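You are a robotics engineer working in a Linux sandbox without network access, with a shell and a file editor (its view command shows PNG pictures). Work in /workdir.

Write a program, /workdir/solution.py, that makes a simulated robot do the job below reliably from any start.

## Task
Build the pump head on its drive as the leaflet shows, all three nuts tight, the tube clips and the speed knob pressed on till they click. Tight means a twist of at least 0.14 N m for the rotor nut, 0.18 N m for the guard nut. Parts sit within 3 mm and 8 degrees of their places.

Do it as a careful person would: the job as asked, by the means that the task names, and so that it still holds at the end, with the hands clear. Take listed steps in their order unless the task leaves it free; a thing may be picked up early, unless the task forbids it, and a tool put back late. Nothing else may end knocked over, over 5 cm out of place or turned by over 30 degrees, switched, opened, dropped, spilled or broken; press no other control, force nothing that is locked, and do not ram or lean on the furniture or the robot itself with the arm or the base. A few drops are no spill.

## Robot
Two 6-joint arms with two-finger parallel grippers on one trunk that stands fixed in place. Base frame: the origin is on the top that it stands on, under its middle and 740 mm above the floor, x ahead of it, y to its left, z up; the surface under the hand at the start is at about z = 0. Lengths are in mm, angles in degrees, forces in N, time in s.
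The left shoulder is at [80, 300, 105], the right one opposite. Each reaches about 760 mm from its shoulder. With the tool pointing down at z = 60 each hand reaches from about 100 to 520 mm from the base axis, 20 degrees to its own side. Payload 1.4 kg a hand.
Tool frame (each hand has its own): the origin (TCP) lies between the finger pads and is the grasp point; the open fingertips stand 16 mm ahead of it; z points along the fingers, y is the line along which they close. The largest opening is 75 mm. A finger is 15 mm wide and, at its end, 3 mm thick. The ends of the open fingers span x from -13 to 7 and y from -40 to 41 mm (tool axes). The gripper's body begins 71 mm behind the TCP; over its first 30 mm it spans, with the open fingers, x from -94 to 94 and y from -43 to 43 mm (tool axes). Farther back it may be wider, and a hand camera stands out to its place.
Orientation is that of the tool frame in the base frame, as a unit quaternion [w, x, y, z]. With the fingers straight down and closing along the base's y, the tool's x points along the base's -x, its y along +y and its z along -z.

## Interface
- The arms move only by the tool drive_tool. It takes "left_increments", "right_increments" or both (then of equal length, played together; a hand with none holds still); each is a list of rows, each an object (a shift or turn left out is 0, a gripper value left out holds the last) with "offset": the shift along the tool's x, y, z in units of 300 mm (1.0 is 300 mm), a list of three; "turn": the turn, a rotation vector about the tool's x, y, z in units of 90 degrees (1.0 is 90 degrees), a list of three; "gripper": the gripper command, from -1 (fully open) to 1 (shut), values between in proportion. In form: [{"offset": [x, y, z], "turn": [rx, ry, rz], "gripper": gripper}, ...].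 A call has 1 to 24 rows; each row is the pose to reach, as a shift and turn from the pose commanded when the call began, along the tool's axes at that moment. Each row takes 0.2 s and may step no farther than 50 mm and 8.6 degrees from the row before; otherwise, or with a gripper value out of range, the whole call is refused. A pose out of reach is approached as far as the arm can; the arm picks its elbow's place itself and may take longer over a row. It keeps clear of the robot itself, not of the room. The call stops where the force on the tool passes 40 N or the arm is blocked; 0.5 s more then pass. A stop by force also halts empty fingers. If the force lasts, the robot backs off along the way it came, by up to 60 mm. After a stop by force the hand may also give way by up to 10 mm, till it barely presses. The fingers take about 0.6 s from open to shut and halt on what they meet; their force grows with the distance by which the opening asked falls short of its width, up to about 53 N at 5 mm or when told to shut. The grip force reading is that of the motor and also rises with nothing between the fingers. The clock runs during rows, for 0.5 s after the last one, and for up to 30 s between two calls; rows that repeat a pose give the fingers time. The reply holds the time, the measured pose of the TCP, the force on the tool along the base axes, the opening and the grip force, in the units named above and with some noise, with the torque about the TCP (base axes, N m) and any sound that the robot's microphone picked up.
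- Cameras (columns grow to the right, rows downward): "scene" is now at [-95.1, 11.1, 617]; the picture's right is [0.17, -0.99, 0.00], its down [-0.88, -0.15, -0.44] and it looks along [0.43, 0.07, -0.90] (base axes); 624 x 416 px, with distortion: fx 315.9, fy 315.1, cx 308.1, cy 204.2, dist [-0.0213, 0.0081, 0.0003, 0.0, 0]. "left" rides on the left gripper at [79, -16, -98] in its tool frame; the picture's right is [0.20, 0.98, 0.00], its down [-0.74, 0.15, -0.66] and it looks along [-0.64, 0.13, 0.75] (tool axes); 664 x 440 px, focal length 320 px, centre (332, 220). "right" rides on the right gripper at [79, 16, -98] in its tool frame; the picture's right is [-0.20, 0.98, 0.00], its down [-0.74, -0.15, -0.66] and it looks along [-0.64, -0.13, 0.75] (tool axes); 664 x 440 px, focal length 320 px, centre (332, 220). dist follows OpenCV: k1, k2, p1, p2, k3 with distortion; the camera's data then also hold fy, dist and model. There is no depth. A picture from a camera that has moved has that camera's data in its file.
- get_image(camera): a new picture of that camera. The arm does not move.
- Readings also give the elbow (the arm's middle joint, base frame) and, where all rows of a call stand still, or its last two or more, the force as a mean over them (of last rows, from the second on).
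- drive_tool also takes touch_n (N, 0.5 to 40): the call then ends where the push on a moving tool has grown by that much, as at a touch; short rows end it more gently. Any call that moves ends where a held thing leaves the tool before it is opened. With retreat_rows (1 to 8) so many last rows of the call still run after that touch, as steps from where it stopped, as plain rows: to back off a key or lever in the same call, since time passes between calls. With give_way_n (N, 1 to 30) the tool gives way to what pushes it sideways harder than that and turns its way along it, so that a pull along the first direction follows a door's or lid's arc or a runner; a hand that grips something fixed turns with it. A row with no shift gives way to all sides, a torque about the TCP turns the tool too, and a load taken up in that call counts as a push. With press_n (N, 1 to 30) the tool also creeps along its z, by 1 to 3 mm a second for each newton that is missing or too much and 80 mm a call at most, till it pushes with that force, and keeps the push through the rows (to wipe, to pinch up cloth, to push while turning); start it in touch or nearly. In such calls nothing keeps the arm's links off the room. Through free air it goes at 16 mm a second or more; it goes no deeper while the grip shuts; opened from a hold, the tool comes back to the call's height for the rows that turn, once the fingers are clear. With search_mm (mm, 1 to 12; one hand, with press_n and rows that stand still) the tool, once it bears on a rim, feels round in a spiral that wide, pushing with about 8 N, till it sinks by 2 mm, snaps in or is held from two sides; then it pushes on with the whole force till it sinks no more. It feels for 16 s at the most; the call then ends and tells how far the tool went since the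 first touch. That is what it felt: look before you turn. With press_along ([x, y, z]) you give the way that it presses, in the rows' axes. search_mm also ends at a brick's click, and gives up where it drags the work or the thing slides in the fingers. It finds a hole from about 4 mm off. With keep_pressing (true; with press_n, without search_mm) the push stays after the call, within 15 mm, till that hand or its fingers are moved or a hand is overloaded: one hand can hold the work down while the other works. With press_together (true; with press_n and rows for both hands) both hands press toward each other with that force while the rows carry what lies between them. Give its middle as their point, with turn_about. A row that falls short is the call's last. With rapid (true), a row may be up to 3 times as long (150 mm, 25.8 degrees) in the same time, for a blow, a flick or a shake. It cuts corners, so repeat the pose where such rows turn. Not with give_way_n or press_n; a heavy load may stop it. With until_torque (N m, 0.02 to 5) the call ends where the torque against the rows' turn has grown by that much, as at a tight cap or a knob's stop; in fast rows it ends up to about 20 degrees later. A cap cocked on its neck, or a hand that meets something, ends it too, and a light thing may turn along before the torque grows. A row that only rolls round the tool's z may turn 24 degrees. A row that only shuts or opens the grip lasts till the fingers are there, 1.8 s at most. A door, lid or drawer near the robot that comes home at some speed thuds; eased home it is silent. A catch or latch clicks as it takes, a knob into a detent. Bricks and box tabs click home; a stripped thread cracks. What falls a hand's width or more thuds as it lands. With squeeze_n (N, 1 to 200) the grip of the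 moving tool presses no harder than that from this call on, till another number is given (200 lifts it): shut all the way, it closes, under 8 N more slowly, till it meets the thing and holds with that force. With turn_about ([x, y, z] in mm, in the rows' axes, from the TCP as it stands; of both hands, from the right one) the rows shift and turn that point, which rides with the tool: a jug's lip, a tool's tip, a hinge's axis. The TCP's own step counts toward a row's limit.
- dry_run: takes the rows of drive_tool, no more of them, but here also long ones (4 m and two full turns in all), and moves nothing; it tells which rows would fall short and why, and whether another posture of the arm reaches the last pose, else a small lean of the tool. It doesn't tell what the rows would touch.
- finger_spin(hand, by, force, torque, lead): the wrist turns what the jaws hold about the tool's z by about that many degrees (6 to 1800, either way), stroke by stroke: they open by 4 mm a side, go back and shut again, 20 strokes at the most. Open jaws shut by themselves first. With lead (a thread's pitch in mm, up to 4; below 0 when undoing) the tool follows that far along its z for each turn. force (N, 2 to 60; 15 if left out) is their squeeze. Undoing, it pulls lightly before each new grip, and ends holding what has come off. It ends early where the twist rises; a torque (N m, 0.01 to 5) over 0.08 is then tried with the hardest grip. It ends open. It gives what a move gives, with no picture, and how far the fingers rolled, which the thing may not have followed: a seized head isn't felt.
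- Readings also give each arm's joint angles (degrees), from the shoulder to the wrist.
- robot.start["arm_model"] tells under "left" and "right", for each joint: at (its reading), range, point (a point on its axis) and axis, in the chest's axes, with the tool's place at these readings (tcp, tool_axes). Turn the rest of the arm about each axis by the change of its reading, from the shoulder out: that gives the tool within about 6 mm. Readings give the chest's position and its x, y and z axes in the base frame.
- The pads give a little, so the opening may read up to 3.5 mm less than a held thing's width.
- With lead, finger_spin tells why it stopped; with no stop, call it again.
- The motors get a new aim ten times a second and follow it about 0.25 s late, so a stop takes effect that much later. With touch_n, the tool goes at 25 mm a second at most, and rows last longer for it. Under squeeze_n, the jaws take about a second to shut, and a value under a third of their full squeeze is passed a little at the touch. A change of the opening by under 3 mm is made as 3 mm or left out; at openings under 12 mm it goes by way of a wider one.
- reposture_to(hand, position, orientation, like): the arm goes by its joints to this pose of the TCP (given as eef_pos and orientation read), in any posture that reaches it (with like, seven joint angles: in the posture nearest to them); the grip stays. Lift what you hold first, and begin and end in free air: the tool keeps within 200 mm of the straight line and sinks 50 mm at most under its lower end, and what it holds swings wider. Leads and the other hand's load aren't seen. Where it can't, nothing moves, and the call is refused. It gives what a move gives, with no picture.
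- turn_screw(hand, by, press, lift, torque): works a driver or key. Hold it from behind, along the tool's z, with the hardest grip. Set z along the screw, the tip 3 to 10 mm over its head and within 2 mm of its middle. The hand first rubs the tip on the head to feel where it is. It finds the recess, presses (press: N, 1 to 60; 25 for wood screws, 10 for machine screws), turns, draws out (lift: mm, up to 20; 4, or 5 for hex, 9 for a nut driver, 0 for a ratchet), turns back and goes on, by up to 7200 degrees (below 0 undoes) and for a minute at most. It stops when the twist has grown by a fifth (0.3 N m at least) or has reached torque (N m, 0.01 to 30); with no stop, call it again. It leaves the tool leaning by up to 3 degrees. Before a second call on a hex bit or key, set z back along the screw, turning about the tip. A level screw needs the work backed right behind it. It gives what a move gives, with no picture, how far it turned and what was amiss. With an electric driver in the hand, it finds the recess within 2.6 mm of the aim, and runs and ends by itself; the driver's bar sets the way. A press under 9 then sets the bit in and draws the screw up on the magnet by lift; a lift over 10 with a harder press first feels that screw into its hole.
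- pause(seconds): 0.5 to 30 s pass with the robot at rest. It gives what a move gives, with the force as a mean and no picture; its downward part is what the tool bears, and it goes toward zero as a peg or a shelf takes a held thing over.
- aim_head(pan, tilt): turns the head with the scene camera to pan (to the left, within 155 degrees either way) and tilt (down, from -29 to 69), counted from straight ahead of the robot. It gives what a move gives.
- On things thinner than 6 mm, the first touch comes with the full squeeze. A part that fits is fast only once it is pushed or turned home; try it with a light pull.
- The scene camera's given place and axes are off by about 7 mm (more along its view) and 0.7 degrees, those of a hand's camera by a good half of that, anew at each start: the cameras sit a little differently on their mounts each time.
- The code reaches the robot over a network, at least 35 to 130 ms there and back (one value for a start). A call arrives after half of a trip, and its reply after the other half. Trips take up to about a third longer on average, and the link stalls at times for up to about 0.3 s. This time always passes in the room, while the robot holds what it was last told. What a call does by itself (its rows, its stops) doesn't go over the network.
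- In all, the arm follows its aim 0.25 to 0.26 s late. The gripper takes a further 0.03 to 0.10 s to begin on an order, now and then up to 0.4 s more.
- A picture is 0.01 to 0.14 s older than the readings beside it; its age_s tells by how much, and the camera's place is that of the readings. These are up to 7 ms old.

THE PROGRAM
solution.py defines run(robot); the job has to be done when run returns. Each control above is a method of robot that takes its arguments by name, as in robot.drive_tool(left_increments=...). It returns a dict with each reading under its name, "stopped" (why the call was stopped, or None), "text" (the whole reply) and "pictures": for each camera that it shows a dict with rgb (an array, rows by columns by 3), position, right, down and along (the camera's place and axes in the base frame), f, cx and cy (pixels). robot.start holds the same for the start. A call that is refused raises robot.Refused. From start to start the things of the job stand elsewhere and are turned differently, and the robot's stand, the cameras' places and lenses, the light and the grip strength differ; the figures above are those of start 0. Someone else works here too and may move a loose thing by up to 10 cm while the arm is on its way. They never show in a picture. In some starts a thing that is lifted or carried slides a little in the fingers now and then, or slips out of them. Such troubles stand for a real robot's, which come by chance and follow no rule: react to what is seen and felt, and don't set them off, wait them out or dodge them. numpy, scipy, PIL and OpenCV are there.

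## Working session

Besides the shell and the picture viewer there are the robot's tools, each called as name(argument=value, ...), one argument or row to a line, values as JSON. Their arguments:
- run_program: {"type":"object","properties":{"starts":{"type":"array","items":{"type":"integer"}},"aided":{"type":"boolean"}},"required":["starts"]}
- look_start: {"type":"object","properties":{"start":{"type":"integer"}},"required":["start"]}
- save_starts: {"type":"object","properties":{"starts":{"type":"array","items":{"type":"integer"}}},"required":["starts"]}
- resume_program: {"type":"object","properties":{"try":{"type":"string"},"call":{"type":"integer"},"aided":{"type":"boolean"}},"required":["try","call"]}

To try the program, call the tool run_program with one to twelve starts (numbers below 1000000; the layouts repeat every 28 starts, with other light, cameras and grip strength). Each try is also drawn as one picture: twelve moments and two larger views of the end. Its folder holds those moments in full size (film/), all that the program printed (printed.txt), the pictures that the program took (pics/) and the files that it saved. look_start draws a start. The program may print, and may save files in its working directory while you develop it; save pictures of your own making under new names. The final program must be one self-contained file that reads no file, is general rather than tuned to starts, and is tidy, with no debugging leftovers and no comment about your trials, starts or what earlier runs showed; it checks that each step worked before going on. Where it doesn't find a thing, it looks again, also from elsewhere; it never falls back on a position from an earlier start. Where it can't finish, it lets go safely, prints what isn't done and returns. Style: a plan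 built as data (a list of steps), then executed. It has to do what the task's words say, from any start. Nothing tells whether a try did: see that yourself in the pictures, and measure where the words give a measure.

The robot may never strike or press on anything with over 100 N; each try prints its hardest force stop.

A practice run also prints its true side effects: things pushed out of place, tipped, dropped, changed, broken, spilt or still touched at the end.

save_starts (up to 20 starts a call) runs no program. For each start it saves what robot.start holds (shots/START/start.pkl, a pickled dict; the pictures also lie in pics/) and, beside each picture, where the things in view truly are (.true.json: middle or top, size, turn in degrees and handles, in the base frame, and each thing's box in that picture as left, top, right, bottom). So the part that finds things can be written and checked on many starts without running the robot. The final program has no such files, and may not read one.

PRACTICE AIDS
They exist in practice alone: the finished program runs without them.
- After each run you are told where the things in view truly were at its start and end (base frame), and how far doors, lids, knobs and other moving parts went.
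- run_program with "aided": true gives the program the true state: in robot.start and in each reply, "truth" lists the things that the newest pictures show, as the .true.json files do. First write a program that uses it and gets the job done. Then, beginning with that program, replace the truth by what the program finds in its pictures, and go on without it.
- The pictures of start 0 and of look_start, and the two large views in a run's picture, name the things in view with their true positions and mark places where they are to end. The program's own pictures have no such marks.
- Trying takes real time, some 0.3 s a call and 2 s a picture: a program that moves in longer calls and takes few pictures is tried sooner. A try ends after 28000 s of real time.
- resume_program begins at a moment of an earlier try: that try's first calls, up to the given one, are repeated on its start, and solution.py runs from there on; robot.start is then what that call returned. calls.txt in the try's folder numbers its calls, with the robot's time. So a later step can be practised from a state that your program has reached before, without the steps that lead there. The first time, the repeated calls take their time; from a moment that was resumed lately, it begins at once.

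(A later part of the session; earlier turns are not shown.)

```bash
cd /workdir; ls; wc -l src/*.py dev/*.py; cat build.sh
```

```text
build.sh
dev
pics
runs
shots
solution.py
src
start0
   184 src/a_geometry.py
   124 src/b_shape.py
   206 src/c_models.py
   160 src/d_vision.py
   133 src/e_filter.py
   207 src/f_arm.py
   116 src/g_space.py
   178 src/h_bench.py
   102 src/j_carry.py
   165 src/k_skills.py
    15 dev/a10.py
    14 dev/a9.py
    18 dev/crop.py
    19 dev/dryfit.py
    86 dev/edgefit.py
     4 dev/fake.py
    65 dev/hooks.py
    16 dev/kin0.py
    16 dev/lib.py
    38 dev/m_arm.py
    25 dev/m_arm2.py
    28 dev/m_arm3.py
    31 dev/m_drive.py
    33 dev/m_drive2.py
    16 dev/m_fing.py
    35 dev/m_fing2.py
     8 dev/m_grip.py
    25 dev/m_grip2.py
    65 dev/m_parts.py
    11 dev/mont.py
    14 dev/sheet.py
    13 dev/show.py
    21 dev/t_self.py
    23 dev/t_self2.py
    19 dev/t_self3.py
    13 dev/t_vis.py
    27 dev/x1.py
    92 dev/xlib.py
    10 dev/z2.py
    13 dev/z3.py
    15 dev/zoom.py
  2403 total
#!/bin/bash
# build.sh [tail.py]: with a tail, a development build
cd /workdir; cat src/*.py > solution.py
if [ -n "$1" ]; then cat dev/hooks.py $1 >> solution.py; fi
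python -c "import ast;ast.parse(open('solution.py').read())" && wc -l solution.py
```

```bash
cd /workdir; cat src/a_geometry.py src/b_shape.py src/c_models.py
```

```text
"""Builds the dosing pump's head on its drive.

The head camera surveys the bench, the hand cameras fit models of the parts to their edges, and a Kalman filter
learns from these fits how far the arms' readings lie from the truth. Lengths are in mm, angles in degrees.
"""
import itertools
import re
from collections import namedtuple
from functools import lru_cache

import cv2
import numpy as np
from scipy.sparse.csgraph import dijkstra
from scipy.spatial import ConvexHull
from scipy.spatial.transform import Rotation

# ---------------------------------------------------------------- geometry

norm = np.linalg.norm
inv = np.linalg.inv
UP = np.array([0.0, 0.0, 1.0])


def unit(v):
    return v / np.maximum(norm(v, axis=-1, keepdims=True), 1e-9)


def spin(axis, angle):
    """Poses turned about a coordinate axis, one for each angle."""
    angle = np.radians(angle)
    i, j = (axis + 1) % 3, (axis + 2) % 3
    pose = np.zeros(np.shape(angle) + (4, 4))
    pose[..., axis, axis] = pose[..., 3, 3] = 1
    pose[..., i, i] = pose[..., j, j] = np.cos(angle)
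    pose[..., j, i] = np.sin(angle)
    pose[..., i, j] = -np.sin(angle)
    return pose


def rot_x(angle):
    return spin(0, angle)


def rot_y(angle):
    return spin(1, angle)


def rot_z(angle):
    return spin(2, angle)


def shift(x, y, z):
    pose = np.zeros(np.broadcast(x, y, z).shape + (4, 4)) + np.eye(4)
    pose[..., 0, 3], pose[..., 1, 3], pose[..., 2, 3] = x, y, z
    return pose


def raised(pose, height):
    return shift(0, 0, height) @ pose


def frame(axes, origin):
    pose = np.eye(4)
    pose[:3, :3], pose[:3, 3] = axes, origin
    return pose


def from_twist(twist):
    """The pose for a shift and a rotation vector."""
    return frame(Rotation.from_rotvec(twist[3:], degrees=True).as_matrix(), twist[:3])


def to_twist(pose):
    turn = Rotation.from_matrix(pose[..., :3, :3]).as_rotvec(degrees=True)
    return np.concatenate([pose[..., :3, 3], turn], axis=-1)


def adjoint(pose):
    """Carries twists from a pose's own frame to the frame that it is given in."""
    axes, matrix = pose[:3, :3], np.zeros((6, 6))
    matrix[:3, :3] = matrix[3:, 3:] = axes
    matrix[:3, 3:] = np.radians(np.cross(pose[:3, 3], axes.T).T)
    return matrix


def apply(pose, points):
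    return np.asarray(points, float) @ np.swapaxes(pose[..., :3, :3], -1, -2) + (
        pose[..., None, :3, 3] if pose.ndim > 2 else pose[:3, 3])


def blend(start, end, share):
    """The pose a share of the straight way from start to end."""
    return start @ from_twist(to_twist(inv(start) @ end) * share)


def gap(a, b):
    """Distance and angle between two poses."""
    twist = to_twist(inv(a) @ b)
    return norm(twist[..., :3], axis=-1), norm(twist[..., 3:], axis=-1)


def angle_between(a, b):
    return np.degrees(np.arccos(np.clip(np.sum(unit(a) * unit(b), axis=-1), -1, 1)))


def heading(v):
    return np.degrees(np.arctan2(v[..., 1], v[..., 0]))


def wrap(angle, period=360):
    return (angle + period / 2) % period - period / 2


# ---------------------------------------------------------------- arm kinematics

SIDE = {"left": 1, "right": -1}
DOWN = rot_y(180)
UPPER_ARM, FOREARM, WRIST_DROP, TOOL_OFFSET = 264.0, (245.0, 60.0), 74.0, (44.0, 0.0, 166.3)
JOINT_AXES = (2, 1, 1, 1, 0, 2)
JOINT_LOW = np.array([-148.0, -88.0, -88.0, -178.0, -88.0, -118.0])
JOINT_HIGH = np.array([148.0, 118.0, 85.0, -2.0, 88.0, 118.0])
LINK_MASSES = ((1, (0, 0, 130), 1.0), (2, (130, 0, 40), 1.0), (3, (20, 0, -40), 0.45), (4, (0, 0, -30), 0.4),
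               (5, (0, 0, -80), 0.75))


def arm_base(hand):
    return np.array([60.0, 300.0 * SIDE[hand], 105.0])


def link_frames(hand, joints):
    """The frames behind the six joints and, last, the tool's."""
    links = (arm_base(hand), (20, 0, 0), (0, 0, UPPER_ARM), (FOREARM[0], 0, FOREARM[1]), (0, 0, -WRIST_DROP),
             (0, 0, 0))
    frames, pose = [], np.eye(4)
    for i, (link, axis) in enumerate(zip(links, JOINT_AXES)):
        pose = pose @ shift(*link) @ spin(axis, joints[..., i])
        frames.append(pose)
    return frames + [pose @ DOWN @ shift(*TOOL_OFFSET)]


def tool_pose(hand, joints):
    return link_frames(hand, joints)[-1]


def joint_angles(hand, pose):
    """Joint angles for tool poses, with the elbow up; NaN where the arm is too short."""
    roll = pose @ inv(DOWN @ shift(*TOOL_OFFSET))
    wrist = roll[..., :3, 3] - arm_base(hand)
    swing = heading(wrist)
    local = rot_z(-swing) @ roll
    pitch = np.arctan2(local[..., 0, 2], local[..., 2, 2])
    lean = np.arcsin(np.clip(-local[..., 1, 2], -1, 1))
    twist = np.arctan2(local[..., 1, 0], local[..., 1, 1])
    out = np.hypot(wrist[..., 0], wrist[..., 1]) - 20 + WRIST_DROP * np.sin(pitch)
    up = wrist[..., 2] + WRIST_DROP * np.cos(pitch)
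    forearm = np.hypot(*FOREARM)
    cosine = (out ** 2 + up ** 2 - UPPER_ARM ** 2 - forearm ** 2) / (2 * UPPER_ARM * forearm)
    bend = np.arccos(np.where(np.abs(cosine) < 0.95, cosine, np.nan))
    shoulder = np.arctan2(out, up) - np.arctan2(forearm * np.sin(bend), UPPER_ARM + forearm * np.cos(bend))
    elbow = bend - np.arctan2(*FOREARM)
    angles = [np.radians(swing), shoulder, elbow, pitch - shoulder - elbow, lean, twist]
    return np.degrees(np.stack(angles, axis=-1))


def gravity_torques(joints):
    """Rough torques of the arm's own weight on its joints, in N m."""
    frames = link_frames("left", joints)
    torques = np.zeros(np.shape(joints))
    for link, centre, mass in LINK_MASSES:
        centre = frames[link][..., :3, :] @ np.r_[centre, 1]
        for i in range(1, link + 1):
            moment = np.cross(centre - frames[i][..., :3, 3], -9.81e-3 * mass * UP)
            torques[..., i] += np.sum(moment * frames[i][..., :3, JOINT_AXES[i]], axis=-1)
    return torques


def joint_room(joints):
    """Degrees left to the nearest joint limit."""
    return np.nan_to_num(np.minimum(joints - JOINT_LOW, JOINT_HIGH - joints).min(axis=-1), nan=-99.0)


def pointing(bearing, tilt):
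    """The tool's orientation with its camera looking along a bearing and its fingers tilted forward from straight down."""
    return rot_z(bearing) @ rot_y(-np.asarray(tilt, float)) @ DOWN


# ---------------------------------------------------------------- shapes

FACES = 14


def circle_points(x, y, z, radius, angles):
    angles = np.radians(angles)
    return np.stack([x + radius * np.cos(angles), y + radius * np.sin(angles), z + 0 * angles], axis=-1)


def hull_planes(corners):
    """The outward planes of a convex body, padded to a fixed count."""
    planes = ConvexHull(corners).equations
    planes = planes[np.unique(planes.round(3), axis=0, return_index=True)[1]]
    return np.resize(planes, (FACES, 4))


def moved_solids(solids, pose):
    return solids @ inv(pose)


def hidden(eye, points, solids, swell=0.0):
    """Which points lie behind or inside one of the solids, seen from the eye."""
    if not len(solids) or not len(points):
        return np.zeros(len(points), bool)
    planes = solids.reshape(-1, 4).astype(np.float32)
    outside = (planes[:, :3] @ eye + planes[:, 3] - swell).astype(np.float32).reshape(-1, FACES, 1)
    closing = (planes[:, :3] @ (eye - points).T.astype(np.float32)).reshape(-1, FACES, len(points))
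    closing[closing == 0] = 1e-9
    crossing = outside / closing
    enter = np.where(closing > 0, crossing, 0).max(axis=1)
    leave = np.where(closing < 0, crossing, 1).min(axis=1)
    return (enter < leave).any(axis=0)


class Shape:
    """A thing as convex solids, and as the edge samples that a camera may see of it."""

    def __init__(self, spacing=1.5):
        self.spacing = spacing
        self.solids = np.zeros((0, FACES, 4))
        self.hulls, self.corners = [], np.zeros((0, 3))
        self.creases = np.zeros((0, 7))
        self.rounds = np.zeros((0, 12))

    def solid(self, corners):
        self.solids = np.concatenate([self.solids, hull_planes(corners)[None]])
        self.hulls.append(corners)
        self.corners = np.concatenate(self.hulls)
        return self

    @property
    def centre(self):
        return (self.corners.min(axis=0) + self.corners.max(axis=0)) / 2

    @property
    def radius(self):
        return norm(self.corners - self.centre, axis=1).max()

    def _along(self, start, end):
        start, end = np.asarray(start, float), np.asarray(end, float)
        count = int(np.clip(norm(end - start) / self.spacing, 3, 40))
        shares = (np.arange(count)[:, None] + 1) / (count + 1)
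        return start + (end - start) * shares, np.tile(unit(end - start), (count, 1))

    def _crease(self, points, tangents, weight):
        self.creases = np.concatenate([self.creases, np.c_[points, tangents, np.full(len(points), weight)]])
        return self

    def line(self, start, end, weight=1.0):
        return self._crease(*self._along(start, end), weight)

    def circle(self, x, y, z, radius, weight=1.0, arc=(0, 360)):
        count = int(np.clip(np.radians(arc[1] - arc[0]) * radius / self.spacing, 12, 90))
        angles = arc[0] + (arc[1] - arc[0]) * (np.arange(count) + 0.5) / count
        return self._crease(circle_points(x, y, z, radius, angles), circle_points(0, 0, 0, 1, angles + 90), weight)

    def rectangle(self, x, y, z, width, depth, weight=1.0):
        corners = [(x + i * width / 2, y + j * depth / 2, z) for i, j in ((-1, -1), (1, -1), (1, 1), (-1, 1))]
        for i in range(4):
            self.line(corners[i - 1], corners[i], weight)
        return self

    def rounding(self, start, end, radius, facing=(0, 0, 0), spread=180, weight=1.0):
        """A round surface about an axis, whose outline shows where its normal is within spread of facing."""
        points, tangents = self._along(start, end)
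        rest = np.r_[weight, radius, unit(np.array(facing, float)), np.cos(np.radians(spread))]
        self.rounds = np.concatenate([self.rounds, np.c_[points, tangents, np.tile(rest, (len(points), 1))]])
        return self

    def block(self, x, y, width, depth, foot, top):
        return self.solid(np.array(list(itertools.product(
            (x - width / 2, x + width / 2), (y - depth / 2, y + depth / 2), (foot, top)))))

    def box(self, x, y, width, depth, foot, top, weight=1.0, foot_weight=0.4):
        self.block(x, y, width, depth, foot, top)
        self.rectangle(x, y, top, width, depth, weight).rectangle(x, y, foot, width, depth, foot_weight)
        for i, j in itertools.product((-0.5, 0.5), repeat=2):
            self.line((x + i * width, y + j * depth, foot), (x + i * width, y + j * depth, top), weight)
        return self

    def column(self, x, y, radius, foot, top):
        angles = np.arange(12) * 30.0
        return self.solid(np.concatenate([circle_points(x, y, z, radius, angles) for z in (foot, top)]))

    def rod(self, x, y, radius, foot, top, weight=1.0):
        return self.column(x, y, radius, foot, top).rounding((x, y, foot), (x, y, top), radius, weight=weight)

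    def edges(self, eye):
        """Points, tangents and weights of the edges and outlines for an eye given in the shape's frame."""
        centres, tangents, weights, radii, facing, limit = np.split(self.rounds, (3, 6, 7, 8, 11), axis=1)
        toward = eye - centres
        toward -= tangents * np.sum(toward * tangents, axis=1, keepdims=True)
        sine = np.minimum(radii / norm(toward, axis=1, keepdims=True), 1)
        across = np.cross(tangents, unit(toward)) * np.sqrt(1 - sine ** 2)
        samples = [self.creases]
        for side in (1, -1):
            normals = unit(toward) * sine + side * across
            shows = np.sum(normals * facing, axis=1, keepdims=True) >= limit
            samples.append(np.c_[centres + radii * normals, tangents, weights * shows])
        samples = np.concatenate(samples)
        return samples[:, :3], samples[:, 3:6], samples[:, 6]


# ---------------------------------------------------------------- the things, each in its own frame, foot at z = 0

QUARTERS = list(itertools.product((-1, 1), repeat=2))
DECK = 55.0
SHAFT, SHAFT_TOP, SQUARE_TOP = (-27.5, 10.0), 102.0, 79.0
POST_SPAN, POST_TOP = 64.2, 113.0
STUB, STUB_TOP = (84.8, -40.1), 68.0
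SOCKET_SPAN, SOCKET_Y, SOCKET_TOP = 26.05, -52.2, 65.3
PIN_SPAN, PIN_TOP = 18.0, 34.0
ROTOR_BASE, HUB_TOP, PLATE_HEIGHT, TRACK_HEIGHT, GUARD_HEIGHT, PEG_LENGTH = 7.0, 26.0, 8.0, 37.0, 8.0, 9.0


def drive_shape():
    shape, bevel = Shape(2.0), 3.5
    x, y, z = 112.5 - bevel, 70 - bevel, DECK - bevel
    shape.block(0, 0, 2 * x + bevel, 2 * y + bevel, 0, z + bevel / 2).block(0, 0, 2 * x, 2 * y, 0, DECK)
    for side in (1, -1):
        shape.rounding((-x, side * y, z), (x, side * y, z), bevel, (0, side, 1), 47)
        shape.rounding((side * x, -y, z), (side * x, y, z), bevel, (side, 0, 1), 47)
        post, socket = (SHAFT[0] + side * POST_SPAN, SHAFT[1]), (SHAFT[0] + side * SOCKET_SPAN, SOCKET_Y)
        shape.rod(*post, 2.85, DECK, POST_TOP).circle(*post, POST_TOP, 2.3, 0.3)
        shape.box(*socket, 21.6, 17.5, DECK, SOCKET_TOP, foot_weight=1).rectangle(*socket, SOCKET_TOP, 10.5, 6.45)
    for i, j in QUARTERS:
        shape.rounding((i * x, j * y, bevel), (i * x, j * y, z), bevel, (i, j, 0), 47)
    shape.box(*SHAFT, 7.6, 7.6, DECK, SQUARE_TOP, 0.5, 0.3)
    shape.rod(*SHAFT, 2.85, SQUARE_TOP, SHAFT_TOP).circle(*SHAFT, SHAFT_TOP, 2.3, 0.3)
    shape.rod(*STUB, 2.9, DECK, STUB_TOP).circle(*STUB, STUB_TOP, 2.3, 0.3).circle(*STUB, DECK, 2.9, 0.3)
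    return shape.rectangle(84.7, 30.1, DECK, 40, 20)


def rotor_shape():
    shape = Shape().box(0, 0, 50, 50, 0, ROTOR_BASE).box(0, 0, 13.5, 13.5, ROTOR_BASE, HUB_TOP)
    for i, j in QUARTERS:
        pin = (i * PIN_SPAN, j * PIN_SPAN)
        shape.rod(*pin, 2.48, ROTOR_BASE, PIN_TOP).circle(*pin, PIN_TOP, 2.0, 0.3)
    return shape.rectangle(0, 0, HUB_TOP, 9.1, 9.1)


def plate_shape():
    shape = Shape().box(0, 0, 50, 50, 0.3, PLATE_HEIGHT - 0.3, foot_weight=1).circle(0, 0, PLATE_HEIGHT - 0.3, 3.4, 0.5)
    for i, j in QUARTERS:
        shape.circle(i * PIN_SPAN, j * PIN_SPAN, PLATE_HEIGHT - 0.3, 2.85, 0.5)
    return shape


def roller_shape():
    shape = Shape(1.2).rod(0, 0, 11, 0.4, 17.6)
    for z in (0.4, 17.6):
        shape.circle(0, 0, z, 11).circle(0, 0, z, 2.7)
    return shape


def nut_shape():
    shape = Shape(1.2).rod(0, 0, 13.3, 6, 16).rod(0, 0, 7.5, 0, 6).circle(0, 0, 0, 7.5)
    return shape.circle(0, 0, 16, 13.3).circle(0, 0, 6, 13.3).circle(0, 0, 16, 3.35).circle(0, 0, 0, 3.35)


def knob_shape():
    shape = Shape(1.2).rod(0, 0, 13, 0, 18.3).column(0, 0, 11.7, 0, 19.6)
    return shape.circle(0, 0, 19.6, 11.7, 0.5).circle(0, 0, 18.3, 13).circle(0, 0, 0, 13).circle(0, 0, 0, 3.2)


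def clip_shape():
    width, depth, slot, floor, top = 19.8, 15.6, 6.0, 15.7, 30.0
    shape = Shape(1.2).box(0, 0, 9.8, 5.6, 0, PEG_LENGTH, foot_weight=1).block(0, 0, width, depth, PEG_LENGTH, floor)
    shape.rectangle(0, 0, PEG_LENGTH, width, depth)
    for side in (1, -1):
        prong = (side * (width + slot) / 4, 0, (width - slot) / 2, depth)
        shape.block(*prong, floor, top).rectangle(*prong[:2], top, *prong[2:])
        shape.line((-slot / 2, side * depth / 2, floor), (slot / 2, side * depth / 2, floor))
    for i, j in QUARTERS:
        shape.line((i * width / 2, j * depth / 2, PEG_LENGTH), (i * width / 2, j * depth / 2, top))
        shape.line((i * slot / 2, j * depth / 2, floor), (i * slot / 2, j * depth / 2, top))
    return shape


def track_shape():
    shape, arc, inner, outer, top = Shape(2.0), (-39.7, 219.7), 39.9, 51.0, TRACK_HEIGHT - 0.2
    angles = np.linspace(*arc, 19)
    for i in range(18):
        shape.solid(np.concatenate([circle_points(0, 0, z, radius, angles[i:i + 2])
                                    for z in (0, top) for radius in (inner + 0.3, outer)]))
    for radius in (inner, outer):
        shape.circle(0, 0, top, radius, 1, arc).circle(0, 0, 0.2, radius, 0.6, arc)
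    shape.rounding((0, 0, 0), (0, 0, top), outer, (0, 1, 0), 130)
    for end in arc:
        face = [circle_points(0, 0, z, radius, end) for z, radius in ((0, inner), (top, inner), (top, outer), (0, outer))]
        for i in range(4):
            shape.line(face[i - 1], face[i])
    for side, middle in ((1, 0), (-1, 180)):
        x = side * POST_SPAN
        shape.rod(x, 0, 8.9, 0, top).block(side * 54, 0, 10, 10, 0, top).circle(x, 0, top, 3.6)
        shape.circle(x, 0, top, 8.9, 1, (middle - 145, middle + 145)).circle(x, 0, 0.2, 8.9, 0.6)
    return shape


def guard_shape():
    shape, top = Shape(2.0), GUARD_HEIGHT
    for side in (1, -1):
        shape.block(side * 47.6, 0, 60.8, 56, 0, top).block(0, side * 22.6, 40, 10.8, 0, top)
        shape.circle(side * POST_SPAN, 0, top, 3.4, 0.6)
    for i, j in QUARTERS:
        shape.line((i * 78, j * 28, 0), (i * 78, j * 28, top), 0.5)
    return shape.rectangle(0, 0, top, 156, 56).rectangle(0, 0, 0, 156, 56, 0.7).circle(0, 0, top, 17.1)


Grasp = namedtuple("Grasp", "pose width point tilt cost")
Rest = namedtuple("Rest", "turn period tipping cost")
Kind = namedtuple("Kind", "shape turns grasps rests squeeze colour")
ROUND = rot_z(np.arange(0, 360, 15))


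def grasps(grips, tilts, depths):
    """Tool poses for grips (point, bearing, width, cost), with the point at each depth along the fingers."""
    return [Grasp(shift(*point) @ pointing(bearing, tilt) @ shift(0, 0, -depth), width, point, tilt, cost + depth_cost)
            for point, bearing, width, cost in grips for depth, depth_cost in depths for tilt in tilts]


def resting(shape, turn):
    """The pose of a turned shape that stands on z = 0 with its centre over the origin."""
    centre = apply(turn, shape.centre)
    return shift(-centre[0], -centre[1], -apply(turn, shape.corners)[:, 2].min()) @ turn


def part_kinds():
    steep, around = range(-20, 51, 10), range(-180, 180, 10)
    quarters, halves = rot_z([0, 90, 180, 270]), rot_z([0, 180])
    shallow, small = ((12.5, 1), (11, 0), (9.5, 0)), ((6, 0), (10, 2), (14, 6))
    upright, overturned, on_side = Rest(np.eye(4), 0, 30, 0), Rest(rot_y(180), 0, 30, 0), Rest(rot_y(90), 360, 20, 4)
    wall = [(circle_points(0, 0, 26, 45.5, 90 + turn), turn + back, 11.1, abs(turn) / 12)
            for turn in (0, -20, 20, -40, 40) for back in (0, 180)]
    clip_grips = [((0, 0, 20), 90, 20, 0), ((0, 0, 20), 0, 16, 1)]
    end_on = [Grasp(shift(0, 0, 15) @ rot_x(90) @ pointing(0, tilt) @ shift(0, 0, -8), 30, (0, 0, 15), tilt, 5)
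              for tilt in around]
    nut = (ROUND, grasps([((0, 0, 10), 0, 26.6, 0)], around, small),
           [upright._replace(tipping=20), overturned, on_side._replace(tipping=10), Rest(rot_y(43), 360, 0, None),
            Rest(rot_y(65), 360, 0, None)], 20)
    return {
        "rotor": Kind(rotor_shape(), quarters, grasps([((0, 0, 4.5), 0, 50, 0)], steep, shallow),
                      [Rest(np.eye(4), 90, 0, 0)], 35, "steel"),
        "plate": Kind(plate_shape(), quarters, grasps([((0, 0, 5), 0, 50, 0)], steep, shallow),
                      [Rest(np.eye(4), 90, 0, 0)], 30, "black"),
        "track": Kind(track_shape(), rot_z([0]), grasps(wall, steep, ((4, 0), (9, 2))), [Rest(np.eye(4), 360, 0, 0)], 45, "teal"),
        "guard": Kind(guard_shape(), halves, grasps([((x, 0, 4), 0, 56, abs(x) / 4) for x in (0, -15, 15)], steep,
                                                    ((7, 0), (10, 1), (13, 3))), [Rest(np.eye(4), 180, 0, 0)], 40, "orange"),
        "roller": Kind(roller_shape(), np.concatenate([ROUND, ROUND @ shift(0, 0, 18) @ rot_y(180)]),
                       grasps([((0, 0, 10), 0, 22, 0)], around, small), [upright, on_side._replace(period=180)], 20, "white"),
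        "brass nut": Kind(nut_shape(), *nut, "brass"),
        "black nut": Kind(nut_shape(), *nut, "black"),
        "knob": Kind(knob_shape(), ROUND, grasps([((0, 0, 11), 0, 26, 0)], around, small),
                     [upright, overturned, on_side], 25, "grey"),
        **{f"{colour} clip": Kind(clip_shape(), halves, grasps(clip_grips, around, small) + end_on,
                                  [Rest(rot_x(90), 360, 20, 0), Rest(rot_y(90), 360, 20, 2), Rest(rot_x(180), 180, 0, None),
                                   Rest(np.eye(4), 180, 0, 8)], 25, colour) for colour in ("blue", "red")},
    }


KINDS = part_kinds()
KINDS["drive"] = Kind(drive_shape(), rot_z([0]), [], [Rest(np.eye(4), 360, 0, 0)], 0, "cream")

FINGER_EDGES = (((-42.0, 1.55, -27.5), (-6.1, -0.4, 12.45)), ((-6.1, -0.4, 12.45), (6.4, -0.54, 12.9)),
                ((6.5, 2.5, 14.2), (6.3, 7.2, -10.9)), ((6.4, 7.9, -14.0), (6.4, 20.8, -44.4)))
FINGER_PIECES = (((-6.5, -0.5, 13), (6.5, -0.5, 13), (-6.5, 2.5, 14), (6.5, 2.5, 14),
                  (-29, 1, -13), (6.5, 1, -13), (-29, 7.5, -13), (6.5, 7.5, -13)),
                 ((-29, 1, -13), (6.5, 1, -13), (-29, 7.5, -13), (6.5, 7.5, -13),
                  (-66, 3, -54), (6.5, 3, -54), (-66, 25, -54), (6.5, 25, -54)))


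@lru_cache(maxsize=64)
def gripper_shape(opening):
    """What the hand's own camera sees of it, in the tool's frame."""
    shape = Shape().block(-44, 0, 104, 150, -90, -52)
    for side in (1, -1):
        for piece in FINGER_PIECES:
            shape.solid((np.array(piece) + (0, opening / 2, 0)) * (1, side, 1))
        for edge in FINGER_EDGES:
            shape.line(*(np.array(edge) + (0, opening / 2, 0)) * (1, side, 1))
    return shape


def finger_balls():
    """Balls (x, y, z, radius) that fill the finger on the +y side when the hand is shut."""
    balls = []
    for z in (13.5, 10.5, 7, 3, -1.5, -6.5, -12, -19, -27, -36, -46):
        inner, outer = np.interp(z, (-54, 13), (3, -0.5)), np.interp(z, (-54, -13, 14), (25, 7.5, 2.5))
        radius = (outer - inner) / 2
        far = np.interp(z - radius / 2, (-55, -33, 14), (-96, -49, -6.5))
        count = int((6.5 - far) / (2 * radius + 1)) + 1
        balls += [(x, inner + radius, z, radius) for x in np.linspace(far + radius, 6.8 - radius, count)]
    return np.array(balls)


FINGER_BALLS = finger_balls()
PALM_BALLS = np.array([(x, y, -70, 19) for x in (-80, -56, -32, -8) for y in (-30, 0, 30)]
                      + [(-44, 0, z, 36) for z in (-105, -135, -165)] + [(-85, 0, -100, 20)])
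CAMERA_BALLS = np.array([(87, -18, -108, 19), (60, -15, -119, 8), (40, -12, -120, 8), (20, -9, -121, 8)])
LINK_BALLS = {1: np.array([(0, 0, z, 48) for z in (20, 70, 120, 170, 220, 264)]),
              2: np.array([(x, 0, 60, 40) for x in (40, 90, 140, 190, 245)]),
              3: np.array([(0, 0, -35, 40), (60, 0, -72, 38)])}


def hand_balls(hand, opening):
    fingers = FINGER_BALLS + (0, opening / 2, 0, 0)
    return np.concatenate([fingers, fingers * (1, -1, 1, 1), PALM_BALLS, CAMERA_BALLS * (1, SIDE[hand], 1, 1)])
```

```bash
cd /workdir; cat src/d_vision.py src/e_filter.py
```

```text
# ---------------------------------------------------------------- matching shapes to pictures

Outline = namedtuple("Outline", "points pixels normals weights motion share")
Match = namedtuple("Match", "pose quality information pull share")
BINS = 8
EDGE_NOISE = 0.9


def sample_image(image, pixels):
    pixels = np.asarray(pixels, np.float32)
    return cv2.remap(image, pixels, None, cv2.INTER_LINEAR, borderMode=cv2.BORDER_REPLICATE)


class Picture:
    """One picture. Poses and solids given to it are in its camera's frame."""

    def __init__(self, data):
        self.rgb = np.asarray(data["rgb"], np.float32)
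        self.size = np.array(self.rgb.shape[1::-1])
        self.focal = np.array([data["f"], data.get("fy", data["f"])])
        self.middle = np.array([data["cx"], data["cy"]])
        self.distortion = np.array(data.get("dist", [0, 0]), float)[:2]
        axes = Rotation.from_matrix(np.array([data["right"], data["down"], data["along"]]).T).as_matrix()
        self.given_pose = frame(axes, data["position"])
        smooth = cv2.GaussianBlur(self.rgb, (0, 0), 0.6)
        self.slopes = [cv2.Scharr(smooth, -1, *order, scale=1 / (32 * np.sqrt(3))) for order in ((1, 0), (0, 1))]
        self.grain = max(1.5, 2.2 * np.percentile(norm(np.concatenate(self.slopes, axis=2), axis=2), 35))
        self._maps = {}

    def project(self, points):
        flat = points[..., :2] / np.maximum(points[..., 2:], 1)
        square = np.minimum(np.sum(flat ** 2, axis=-1, keepdims=True), 3)
        return flat * (1 + square * (self.distortion[0] + square * self.distortion[1])) * self.focal + self.middle

    def rays(self, pixels):
        seen = flat = (np.asarray(pixels) - self.middle) / self.focal
        for _ in range(4):
            square = np.sum(flat ** 2, axis=-1, keepdims=True)
            flat = seen / (1 + square * (self.distortion[0] + square * self.distortion[1]))
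        return np.concatenate([flat, np.ones_like(flat[..., :1])], axis=-1)

    def shows(self, points, border=3):
        pixels = self.project(points)
        return (points[..., 2] > 20) & np.all((pixels > border) & (pixels < self.size - 1 - border), axis=-1)

    def outline(self, shape, pose, blockers, limit=900):
        """The visible edge samples of a shape, and how they move in the picture as the shape is twisted."""
        eye = inv(pose)[:3, 3]
        points, tangents, weights = shape.edges(eye)
        slant = norm(np.cross(tangents, unit(points - eye)), axis=1)
        chosen = np.flatnonzero((weights > 0) & (slant > 0.2))
        chosen = chosen[::len(chosen) // (2 * limit) + 1]
        chosen = chosen[~hidden(eye, points[chosen], shape.solids, -0.25)]
        whole = weights[chosen].sum()
        seen = apply(pose, points[chosen])
        chosen = chosen[self.shows(seen) & ~hidden(np.zeros(3), seen, blockers, 0.6)]
        points, tangents, weights = points[chosen], tangents[chosen], weights[chosen]
        pixels = self.project(apply(pose, points))
        steps = [np.eye(3)[i] + 0 * points for i in range(3)] + [np.radians(np.cross(axis, points)) for axis in np.eye(3)]
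        motion = (self.project(apply(pose, points + 0.01 * np.array(steps + [tangents]))) - pixels) / 0.01
        normals = unit(motion[6])[:, ::-1] * (1, -1)
        length = np.minimum(norm(motion[6], axis=1) * shape.spacing / 2, 1)
        return Outline(points, pixels, normals, weights * length, motion[:6], weights.sum() / max(whole, 1e-9))

    def nearest_edges(self, pixels, normals, reach):
        """For each sample the distance along its normal to the likeliest edge, and how clear that edge is."""
        steps = np.arange(-reach - 0.5, reach + 0.6, 0.5)
        tangents = normals[:, ::-1] * (1, -1)
        line = pixels[:, None] + normals[:, None] * steps[:, None]
        dx, dy = (sum(sample_image(slope, line + tangents[:, None] * k) for k in (-1, 0, 1)) / 3 for slope in self.slopes)
        across = norm(dx * normals[:, None, :1] + dy * normals[:, None, 1:], axis=2)
        along = norm(dx * tangents[:, None, :1] + dy * tangents[:, None, 1:], axis=2)[:, 1:-1]
        before, peak, after = across[:, :-2], across[:, 1:-1], across[:, 2:]
        crest = (peak >= before) & (peak > after)
        offsets = steps[1:-1] + crest * 0.25 * (before - after) / np.minimum(before - 2 * peak + after, -1e-6)
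        clear = crest * peak ** 2 / (peak ** 2 + 5 * along ** 2 + self.grain ** 2)
        best = np.argmax(clear * peak ** 0.4 * np.exp(-1.2 * (offsets / reach) ** 2), axis=1)
        rows = np.arange(len(best))
        return offsets[rows, best], clear[rows, best]

    def edge_maps(self, blur):
        """How clearly edges of each direction run near each pixel; about zero on plain and on busy ground."""
        if blur not in self._maps:
            if blur:
                self._maps[blur] = np.array([cv2.GaussianBlur(layer, (0, 0), blur) for layer in self.edge_maps(0)])
            else:
                dx, dy = self.slopes
                xx, xy, yy = (np.sum(a * b, axis=2) for a, b in ((dx, dx), (dx, dy), (dy, dy)))
                total = xx + yy + np.float32((1.5 * self.grain) ** 2)
                turns = np.arange(BINS, dtype=np.float32) * np.float32(np.pi / BINS)
                layers = np.array([((xx * c * c + 2 * xy * c * s + yy * s * s) / total) ** 3
                                   for c, s in zip(np.cos(turns), np.sin(turns))])
                self._maps[0] = layers - layers.mean(axis=0)
        return self._maps[blur]

    def support(self, outline, twists, blur):
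        """How well the outline lies on edges after each of the twists."""
        some = slice(None, None, len(outline.weights) // 110 + 1)
        motion = outline.motion[:, some].astype(np.float32)
        pixels = outline.pixels[some].astype(np.float32) + np.tensordot(twists.astype(np.float32), motion, 1)
        pixels = np.clip(pixels + 0.5, 0, (self.size - 1).astype(np.float32)).astype(np.int32)
        bins = np.round(heading(outline.normals[some]) * BINS / 180).astype(np.int32) % BINS
        index = (bins * self.size[1] + pixels[..., 1]) * self.size[0] + pixels[..., 0]
        return self.edge_maps(blur).ravel()[index] @ outline.weights[some] / outline.weights[some].sum()

    def search(self, outline, cov, keep=3):
        """The best few twists, well apart from each other, out of those that the covariance allows."""
        rng = np.random.default_rng(0)
        root = np.linalg.cholesky(cov + 1e-9 * np.eye(6))
        across = np.einsum("knc,nc->nk", outline.motion, outline.normals) @ root
        spreads, axes = np.linalg.eigh(across.T @ across / len(across))
        spreads, root = np.sqrt(np.maximum(spreads, 1e-9)), root @ axes
        blurs = [1.0, 2.0, 4.0]
        while len(blurs) > 1 and np.prod(np.maximum(3.5 * spreads / blurs[-2], 1)) < 4000:
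            blurs.pop()
        count = int(np.clip(np.prod(np.maximum(3.5 * spreads / blurs[-1], 1)), 60, 12000))
        draws = rng.normal(size=(count, 6)) * np.where(spreads > blurs[-1] / 2, 1.2, 0)
        for blur in blurs[::-1] + [1.0]:
            scores = self.support(outline, draws @ root.T, blur) * np.exp(-0.015 * np.sum(draws ** 2, axis=1))
            best = []
            while len(best) < (keep if blur == 1 else 4 * keep) and scores.max() > -1:
                best.append((scores.max(), draws[scores.argmax()]))
                scores[norm((draws - best[-1][1]) * spreads, axis=1) < 2 * blur] = -2
            jitter = rng.normal(size=(60, 1, 6)) * np.minimum(0.5 * blur / spreads, 0.5)
            jitter[0] = 0
            draws = (np.array([draw for _, draw in best]) + jitter).reshape(-1, 6)
        return [(score, root @ draw) for score, draw in best]

    def refine(self, shape, expected, cov, blockers, twist=np.zeros(6), reaches=(4, 3, 2, 2)):
        """Draws the shape's edges onto the picture's. The pull is the information times the twist still to go."""
        stiffness = inv(cov + 1e-8 * np.eye(6))
        for reach in reaches:
            pose = expected @ from_twist(twist)
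            outline = self.outline(shape, pose, blockers)
            if len(outline.weights) < 15:
                return Match(pose, 0.0, np.zeros((6, 6)), np.zeros(6), outline.share)
            offsets, clear = self.nearest_edges(outline.pixels, outline.normals, reach)
            slope = np.einsum("knc,nc->nk", outline.motion, outline.normals)
            step = np.zeros(6)
            for _ in range(4):
                misses = offsets - slope @ step
                trust = outline.weights * clear ** 2 / (1 + (misses / (0.3 * reach)) ** 2) ** 2 / EDGE_NOISE ** 2
                information, pull = slope.T @ (slope * trust[:, None]), slope.T @ (trust * offsets)
                step = np.linalg.solve(information + stiffness, pull - stiffness @ twist)
            twist = twist + step
        quality = np.sum(outline.weights * clear * np.exp(-0.5 * (misses / 0.8) ** 2)) / outline.weights.sum()
        return Match(expected @ from_twist(twist), quality, information, pull - information @ step, outline.share)

    def match(self, shape, guesses, blockers, keep=3):
        """Matches for the best of the guesses, each a pose with its covariance, the best first."""
        leads = []
        for pose, cov in guesses:
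            outline = self.outline(shape, pose, blockers, 150)
            if len(outline.weights) >= 15:
                leads += [(score, pose, cov, twist) for score, twist in self.search(outline, cov, 2)]
        leads.sort(key=lambda lead: -lead[0])
        matches = [(self.refine(shape, pose, cov, blockers, twist), pose, cov) for _, pose, cov, twist in leads[:keep]]
        return sorted(matches, key=lambda found: -found[0].quality)


# ---------------------------------------------------------------- estimating where everything truly is

STATES = 220
MATCH_FLOOR = np.diag([0.15, 0.15, 0.35, 0.1, 0.1, 0.1]) ** 2


class Estimate(namedtuple("Estimate", "pose slope")):
    """A pose, and the twist in its own frame for a change of each of the filter's states."""

    @classmethod
    def exact(cls, pose):
        return cls(pose, np.zeros((6, STATES)))

    def __matmul__(self, other):
        return Estimate(self.pose @ other.pose, adjoint(inv(other.pose)) @ self.slope + other.slope)

    def inverse(self):
        return Estimate(inv(self.pose), -adjoint(self.pose) @ self.slope)


def spread_in(pose, point, sigmas):
    """The covariance of twists in a pose's frame, for sigmas along its parent's axes and about one of its points."""
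    carry = adjoint(inv(pose) @ shift(*apply(pose, point)))
    return carry @ np.diag(np.square(sigmas)) @ carry.T


class Filter:
    """An iterated Kalman filter over the errors of the arms and cameras and the poses of the things."""

    def __init__(self):
        self.mean, self.cov, self.used = np.zeros(STATES), np.zeros((STATES, STATES)), 0

    def add(self, sigmas, mean=0.0):
        block = slice(self.used, self.used + 6)
        self.used += 6
        self.renew(block, np.diag(np.square(sigmas)), mean)
        return block

    def renew(self, block, cov, mean=0.0):
        self.cov[block, :] = self.cov[:, block] = 0
        self.cov[block, block], self.mean[block] = cov, mean

    def fade(self, block, share, sigmas):
        """Keeps a share of what is known of a passing error."""
        self.mean[block] *= share
        self.cov[block, :] *= share
        self.cov[:, block] *= share
        self.cov[block, block] += np.diag(np.square(sigmas)) * (1 - share ** 2)

    def rebase(self, block, estimate):
        """Makes a block stand for the error of an estimate."""
        change = np.eye(STATES)
        change[block] = estimate.slope
        self.cov, self.mean[block] = change @ self.cov @ change.T, 0

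    def twist(self, block):
        slope = np.zeros((6, STATES))
        slope[:, block] = np.eye(6)
        return Estimate(from_twist(self.mean[block]), slope)

    def spread(self, estimate):
        return estimate.slope @ self.cov @ estimate.slope.T

    def update(self, relation, pose, information, pull=np.zeros(6)):
        """Takes in that relation() was measured to be this pose."""
        before = self.mean.copy()
        for _ in range(3):
            estimate = relation()
            shared = self.cov @ estimate.slope.T
            gain = shared @ inv(np.eye(6) + information @ estimate.slope @ shared)
            miss = to_twist(inv(estimate.pose) @ pose) + estimate.slope @ (self.mean - before)
            self.mean = before + gain @ (information @ miss + pull)
        self.cov -= gain @ information @ shared.T
        self.cov = (self.cov + self.cov.T) / 2

    def take_match(self, relation, match, centre, doubt=1.0):
        """Takes in a match, allowing for the errors that all of its edge samples share."""
        view = Rotation.align_vectors(unit(apply(match.pose, centre)), UP)[0].as_matrix()
        carry = adjoint(inv(match.pose) @ frame(view, apply(match.pose, centre)))
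        damping = inv(np.eye(6) + match.information @ carry @ MATCH_FLOOR @ carry.T * doubt ** 2)
        self.update(relation, match.pose, damping @ match.information, damping @ match.pull)


class Thing:
    """A thing on the bench, in a hand or on another thing, which is then its parent."""

    def __init__(self, filter_, name, kind):
        self.filter, self.name, self.kind, self.shape = filter_, name, kind, kind.shape
        self.block = filter_.add(np.zeros(6))
        self.parent, self.anchor = None, None
        self.seen_close, self.seen_from = False, None

    def within_parent(self):
        return Estimate.exact(self.anchor) @ self.filter.twist(self.block)

    def locate(self):
        return self.parent.locate() @ self.within_parent() if self.parent else self.within_parent()

    @property
    def pose(self):
        return self.locate().pose

    @property
    def centre(self):
        return apply(self.pose, self.shape.centre)

    def put(self, pose, sigmas, parent=None):
        """Starts afresh from a pose in the parent's frame."""
        self.parent, self.anchor = parent, pose
        self.filter.renew(self.block, spread_in(pose, self.shape.centre, sigmas))

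    def hand_to(self, parent):
        estimate = parent.locate().inverse() @ self.locate() if parent else self.locate()
        self.filter.rebase(self.block, estimate)
        self.parent, self.anchor = parent, estimate.pose

    def relabel(self, turn):
        """Takes a like turn of the thing for its pose."""
        estimate = self.within_parent() @ Estimate.exact(turn)
        self.filter.rebase(self.block, estimate)
        self.anchor = estimate.pose

    def loosen(self, sigmas, point=None):
        """Allows that it has moved by so much along its parent's axes, and turned so much about a point of its own."""
        point = self.shape.centre if point is None else point
        self.filter.cov[self.block, self.block] += spread_in(self.within_parent().pose, point, sigmas)

    def pin(self, pose, sigmas, point=None):
        """Takes in that it lies at a pose in its parent's frame, within the sigmas."""
        point = self.shape.centre if point is None else point
        self.filter.update(self.within_parent, pose, inv(spread_in(pose, point, sigmas)))
```

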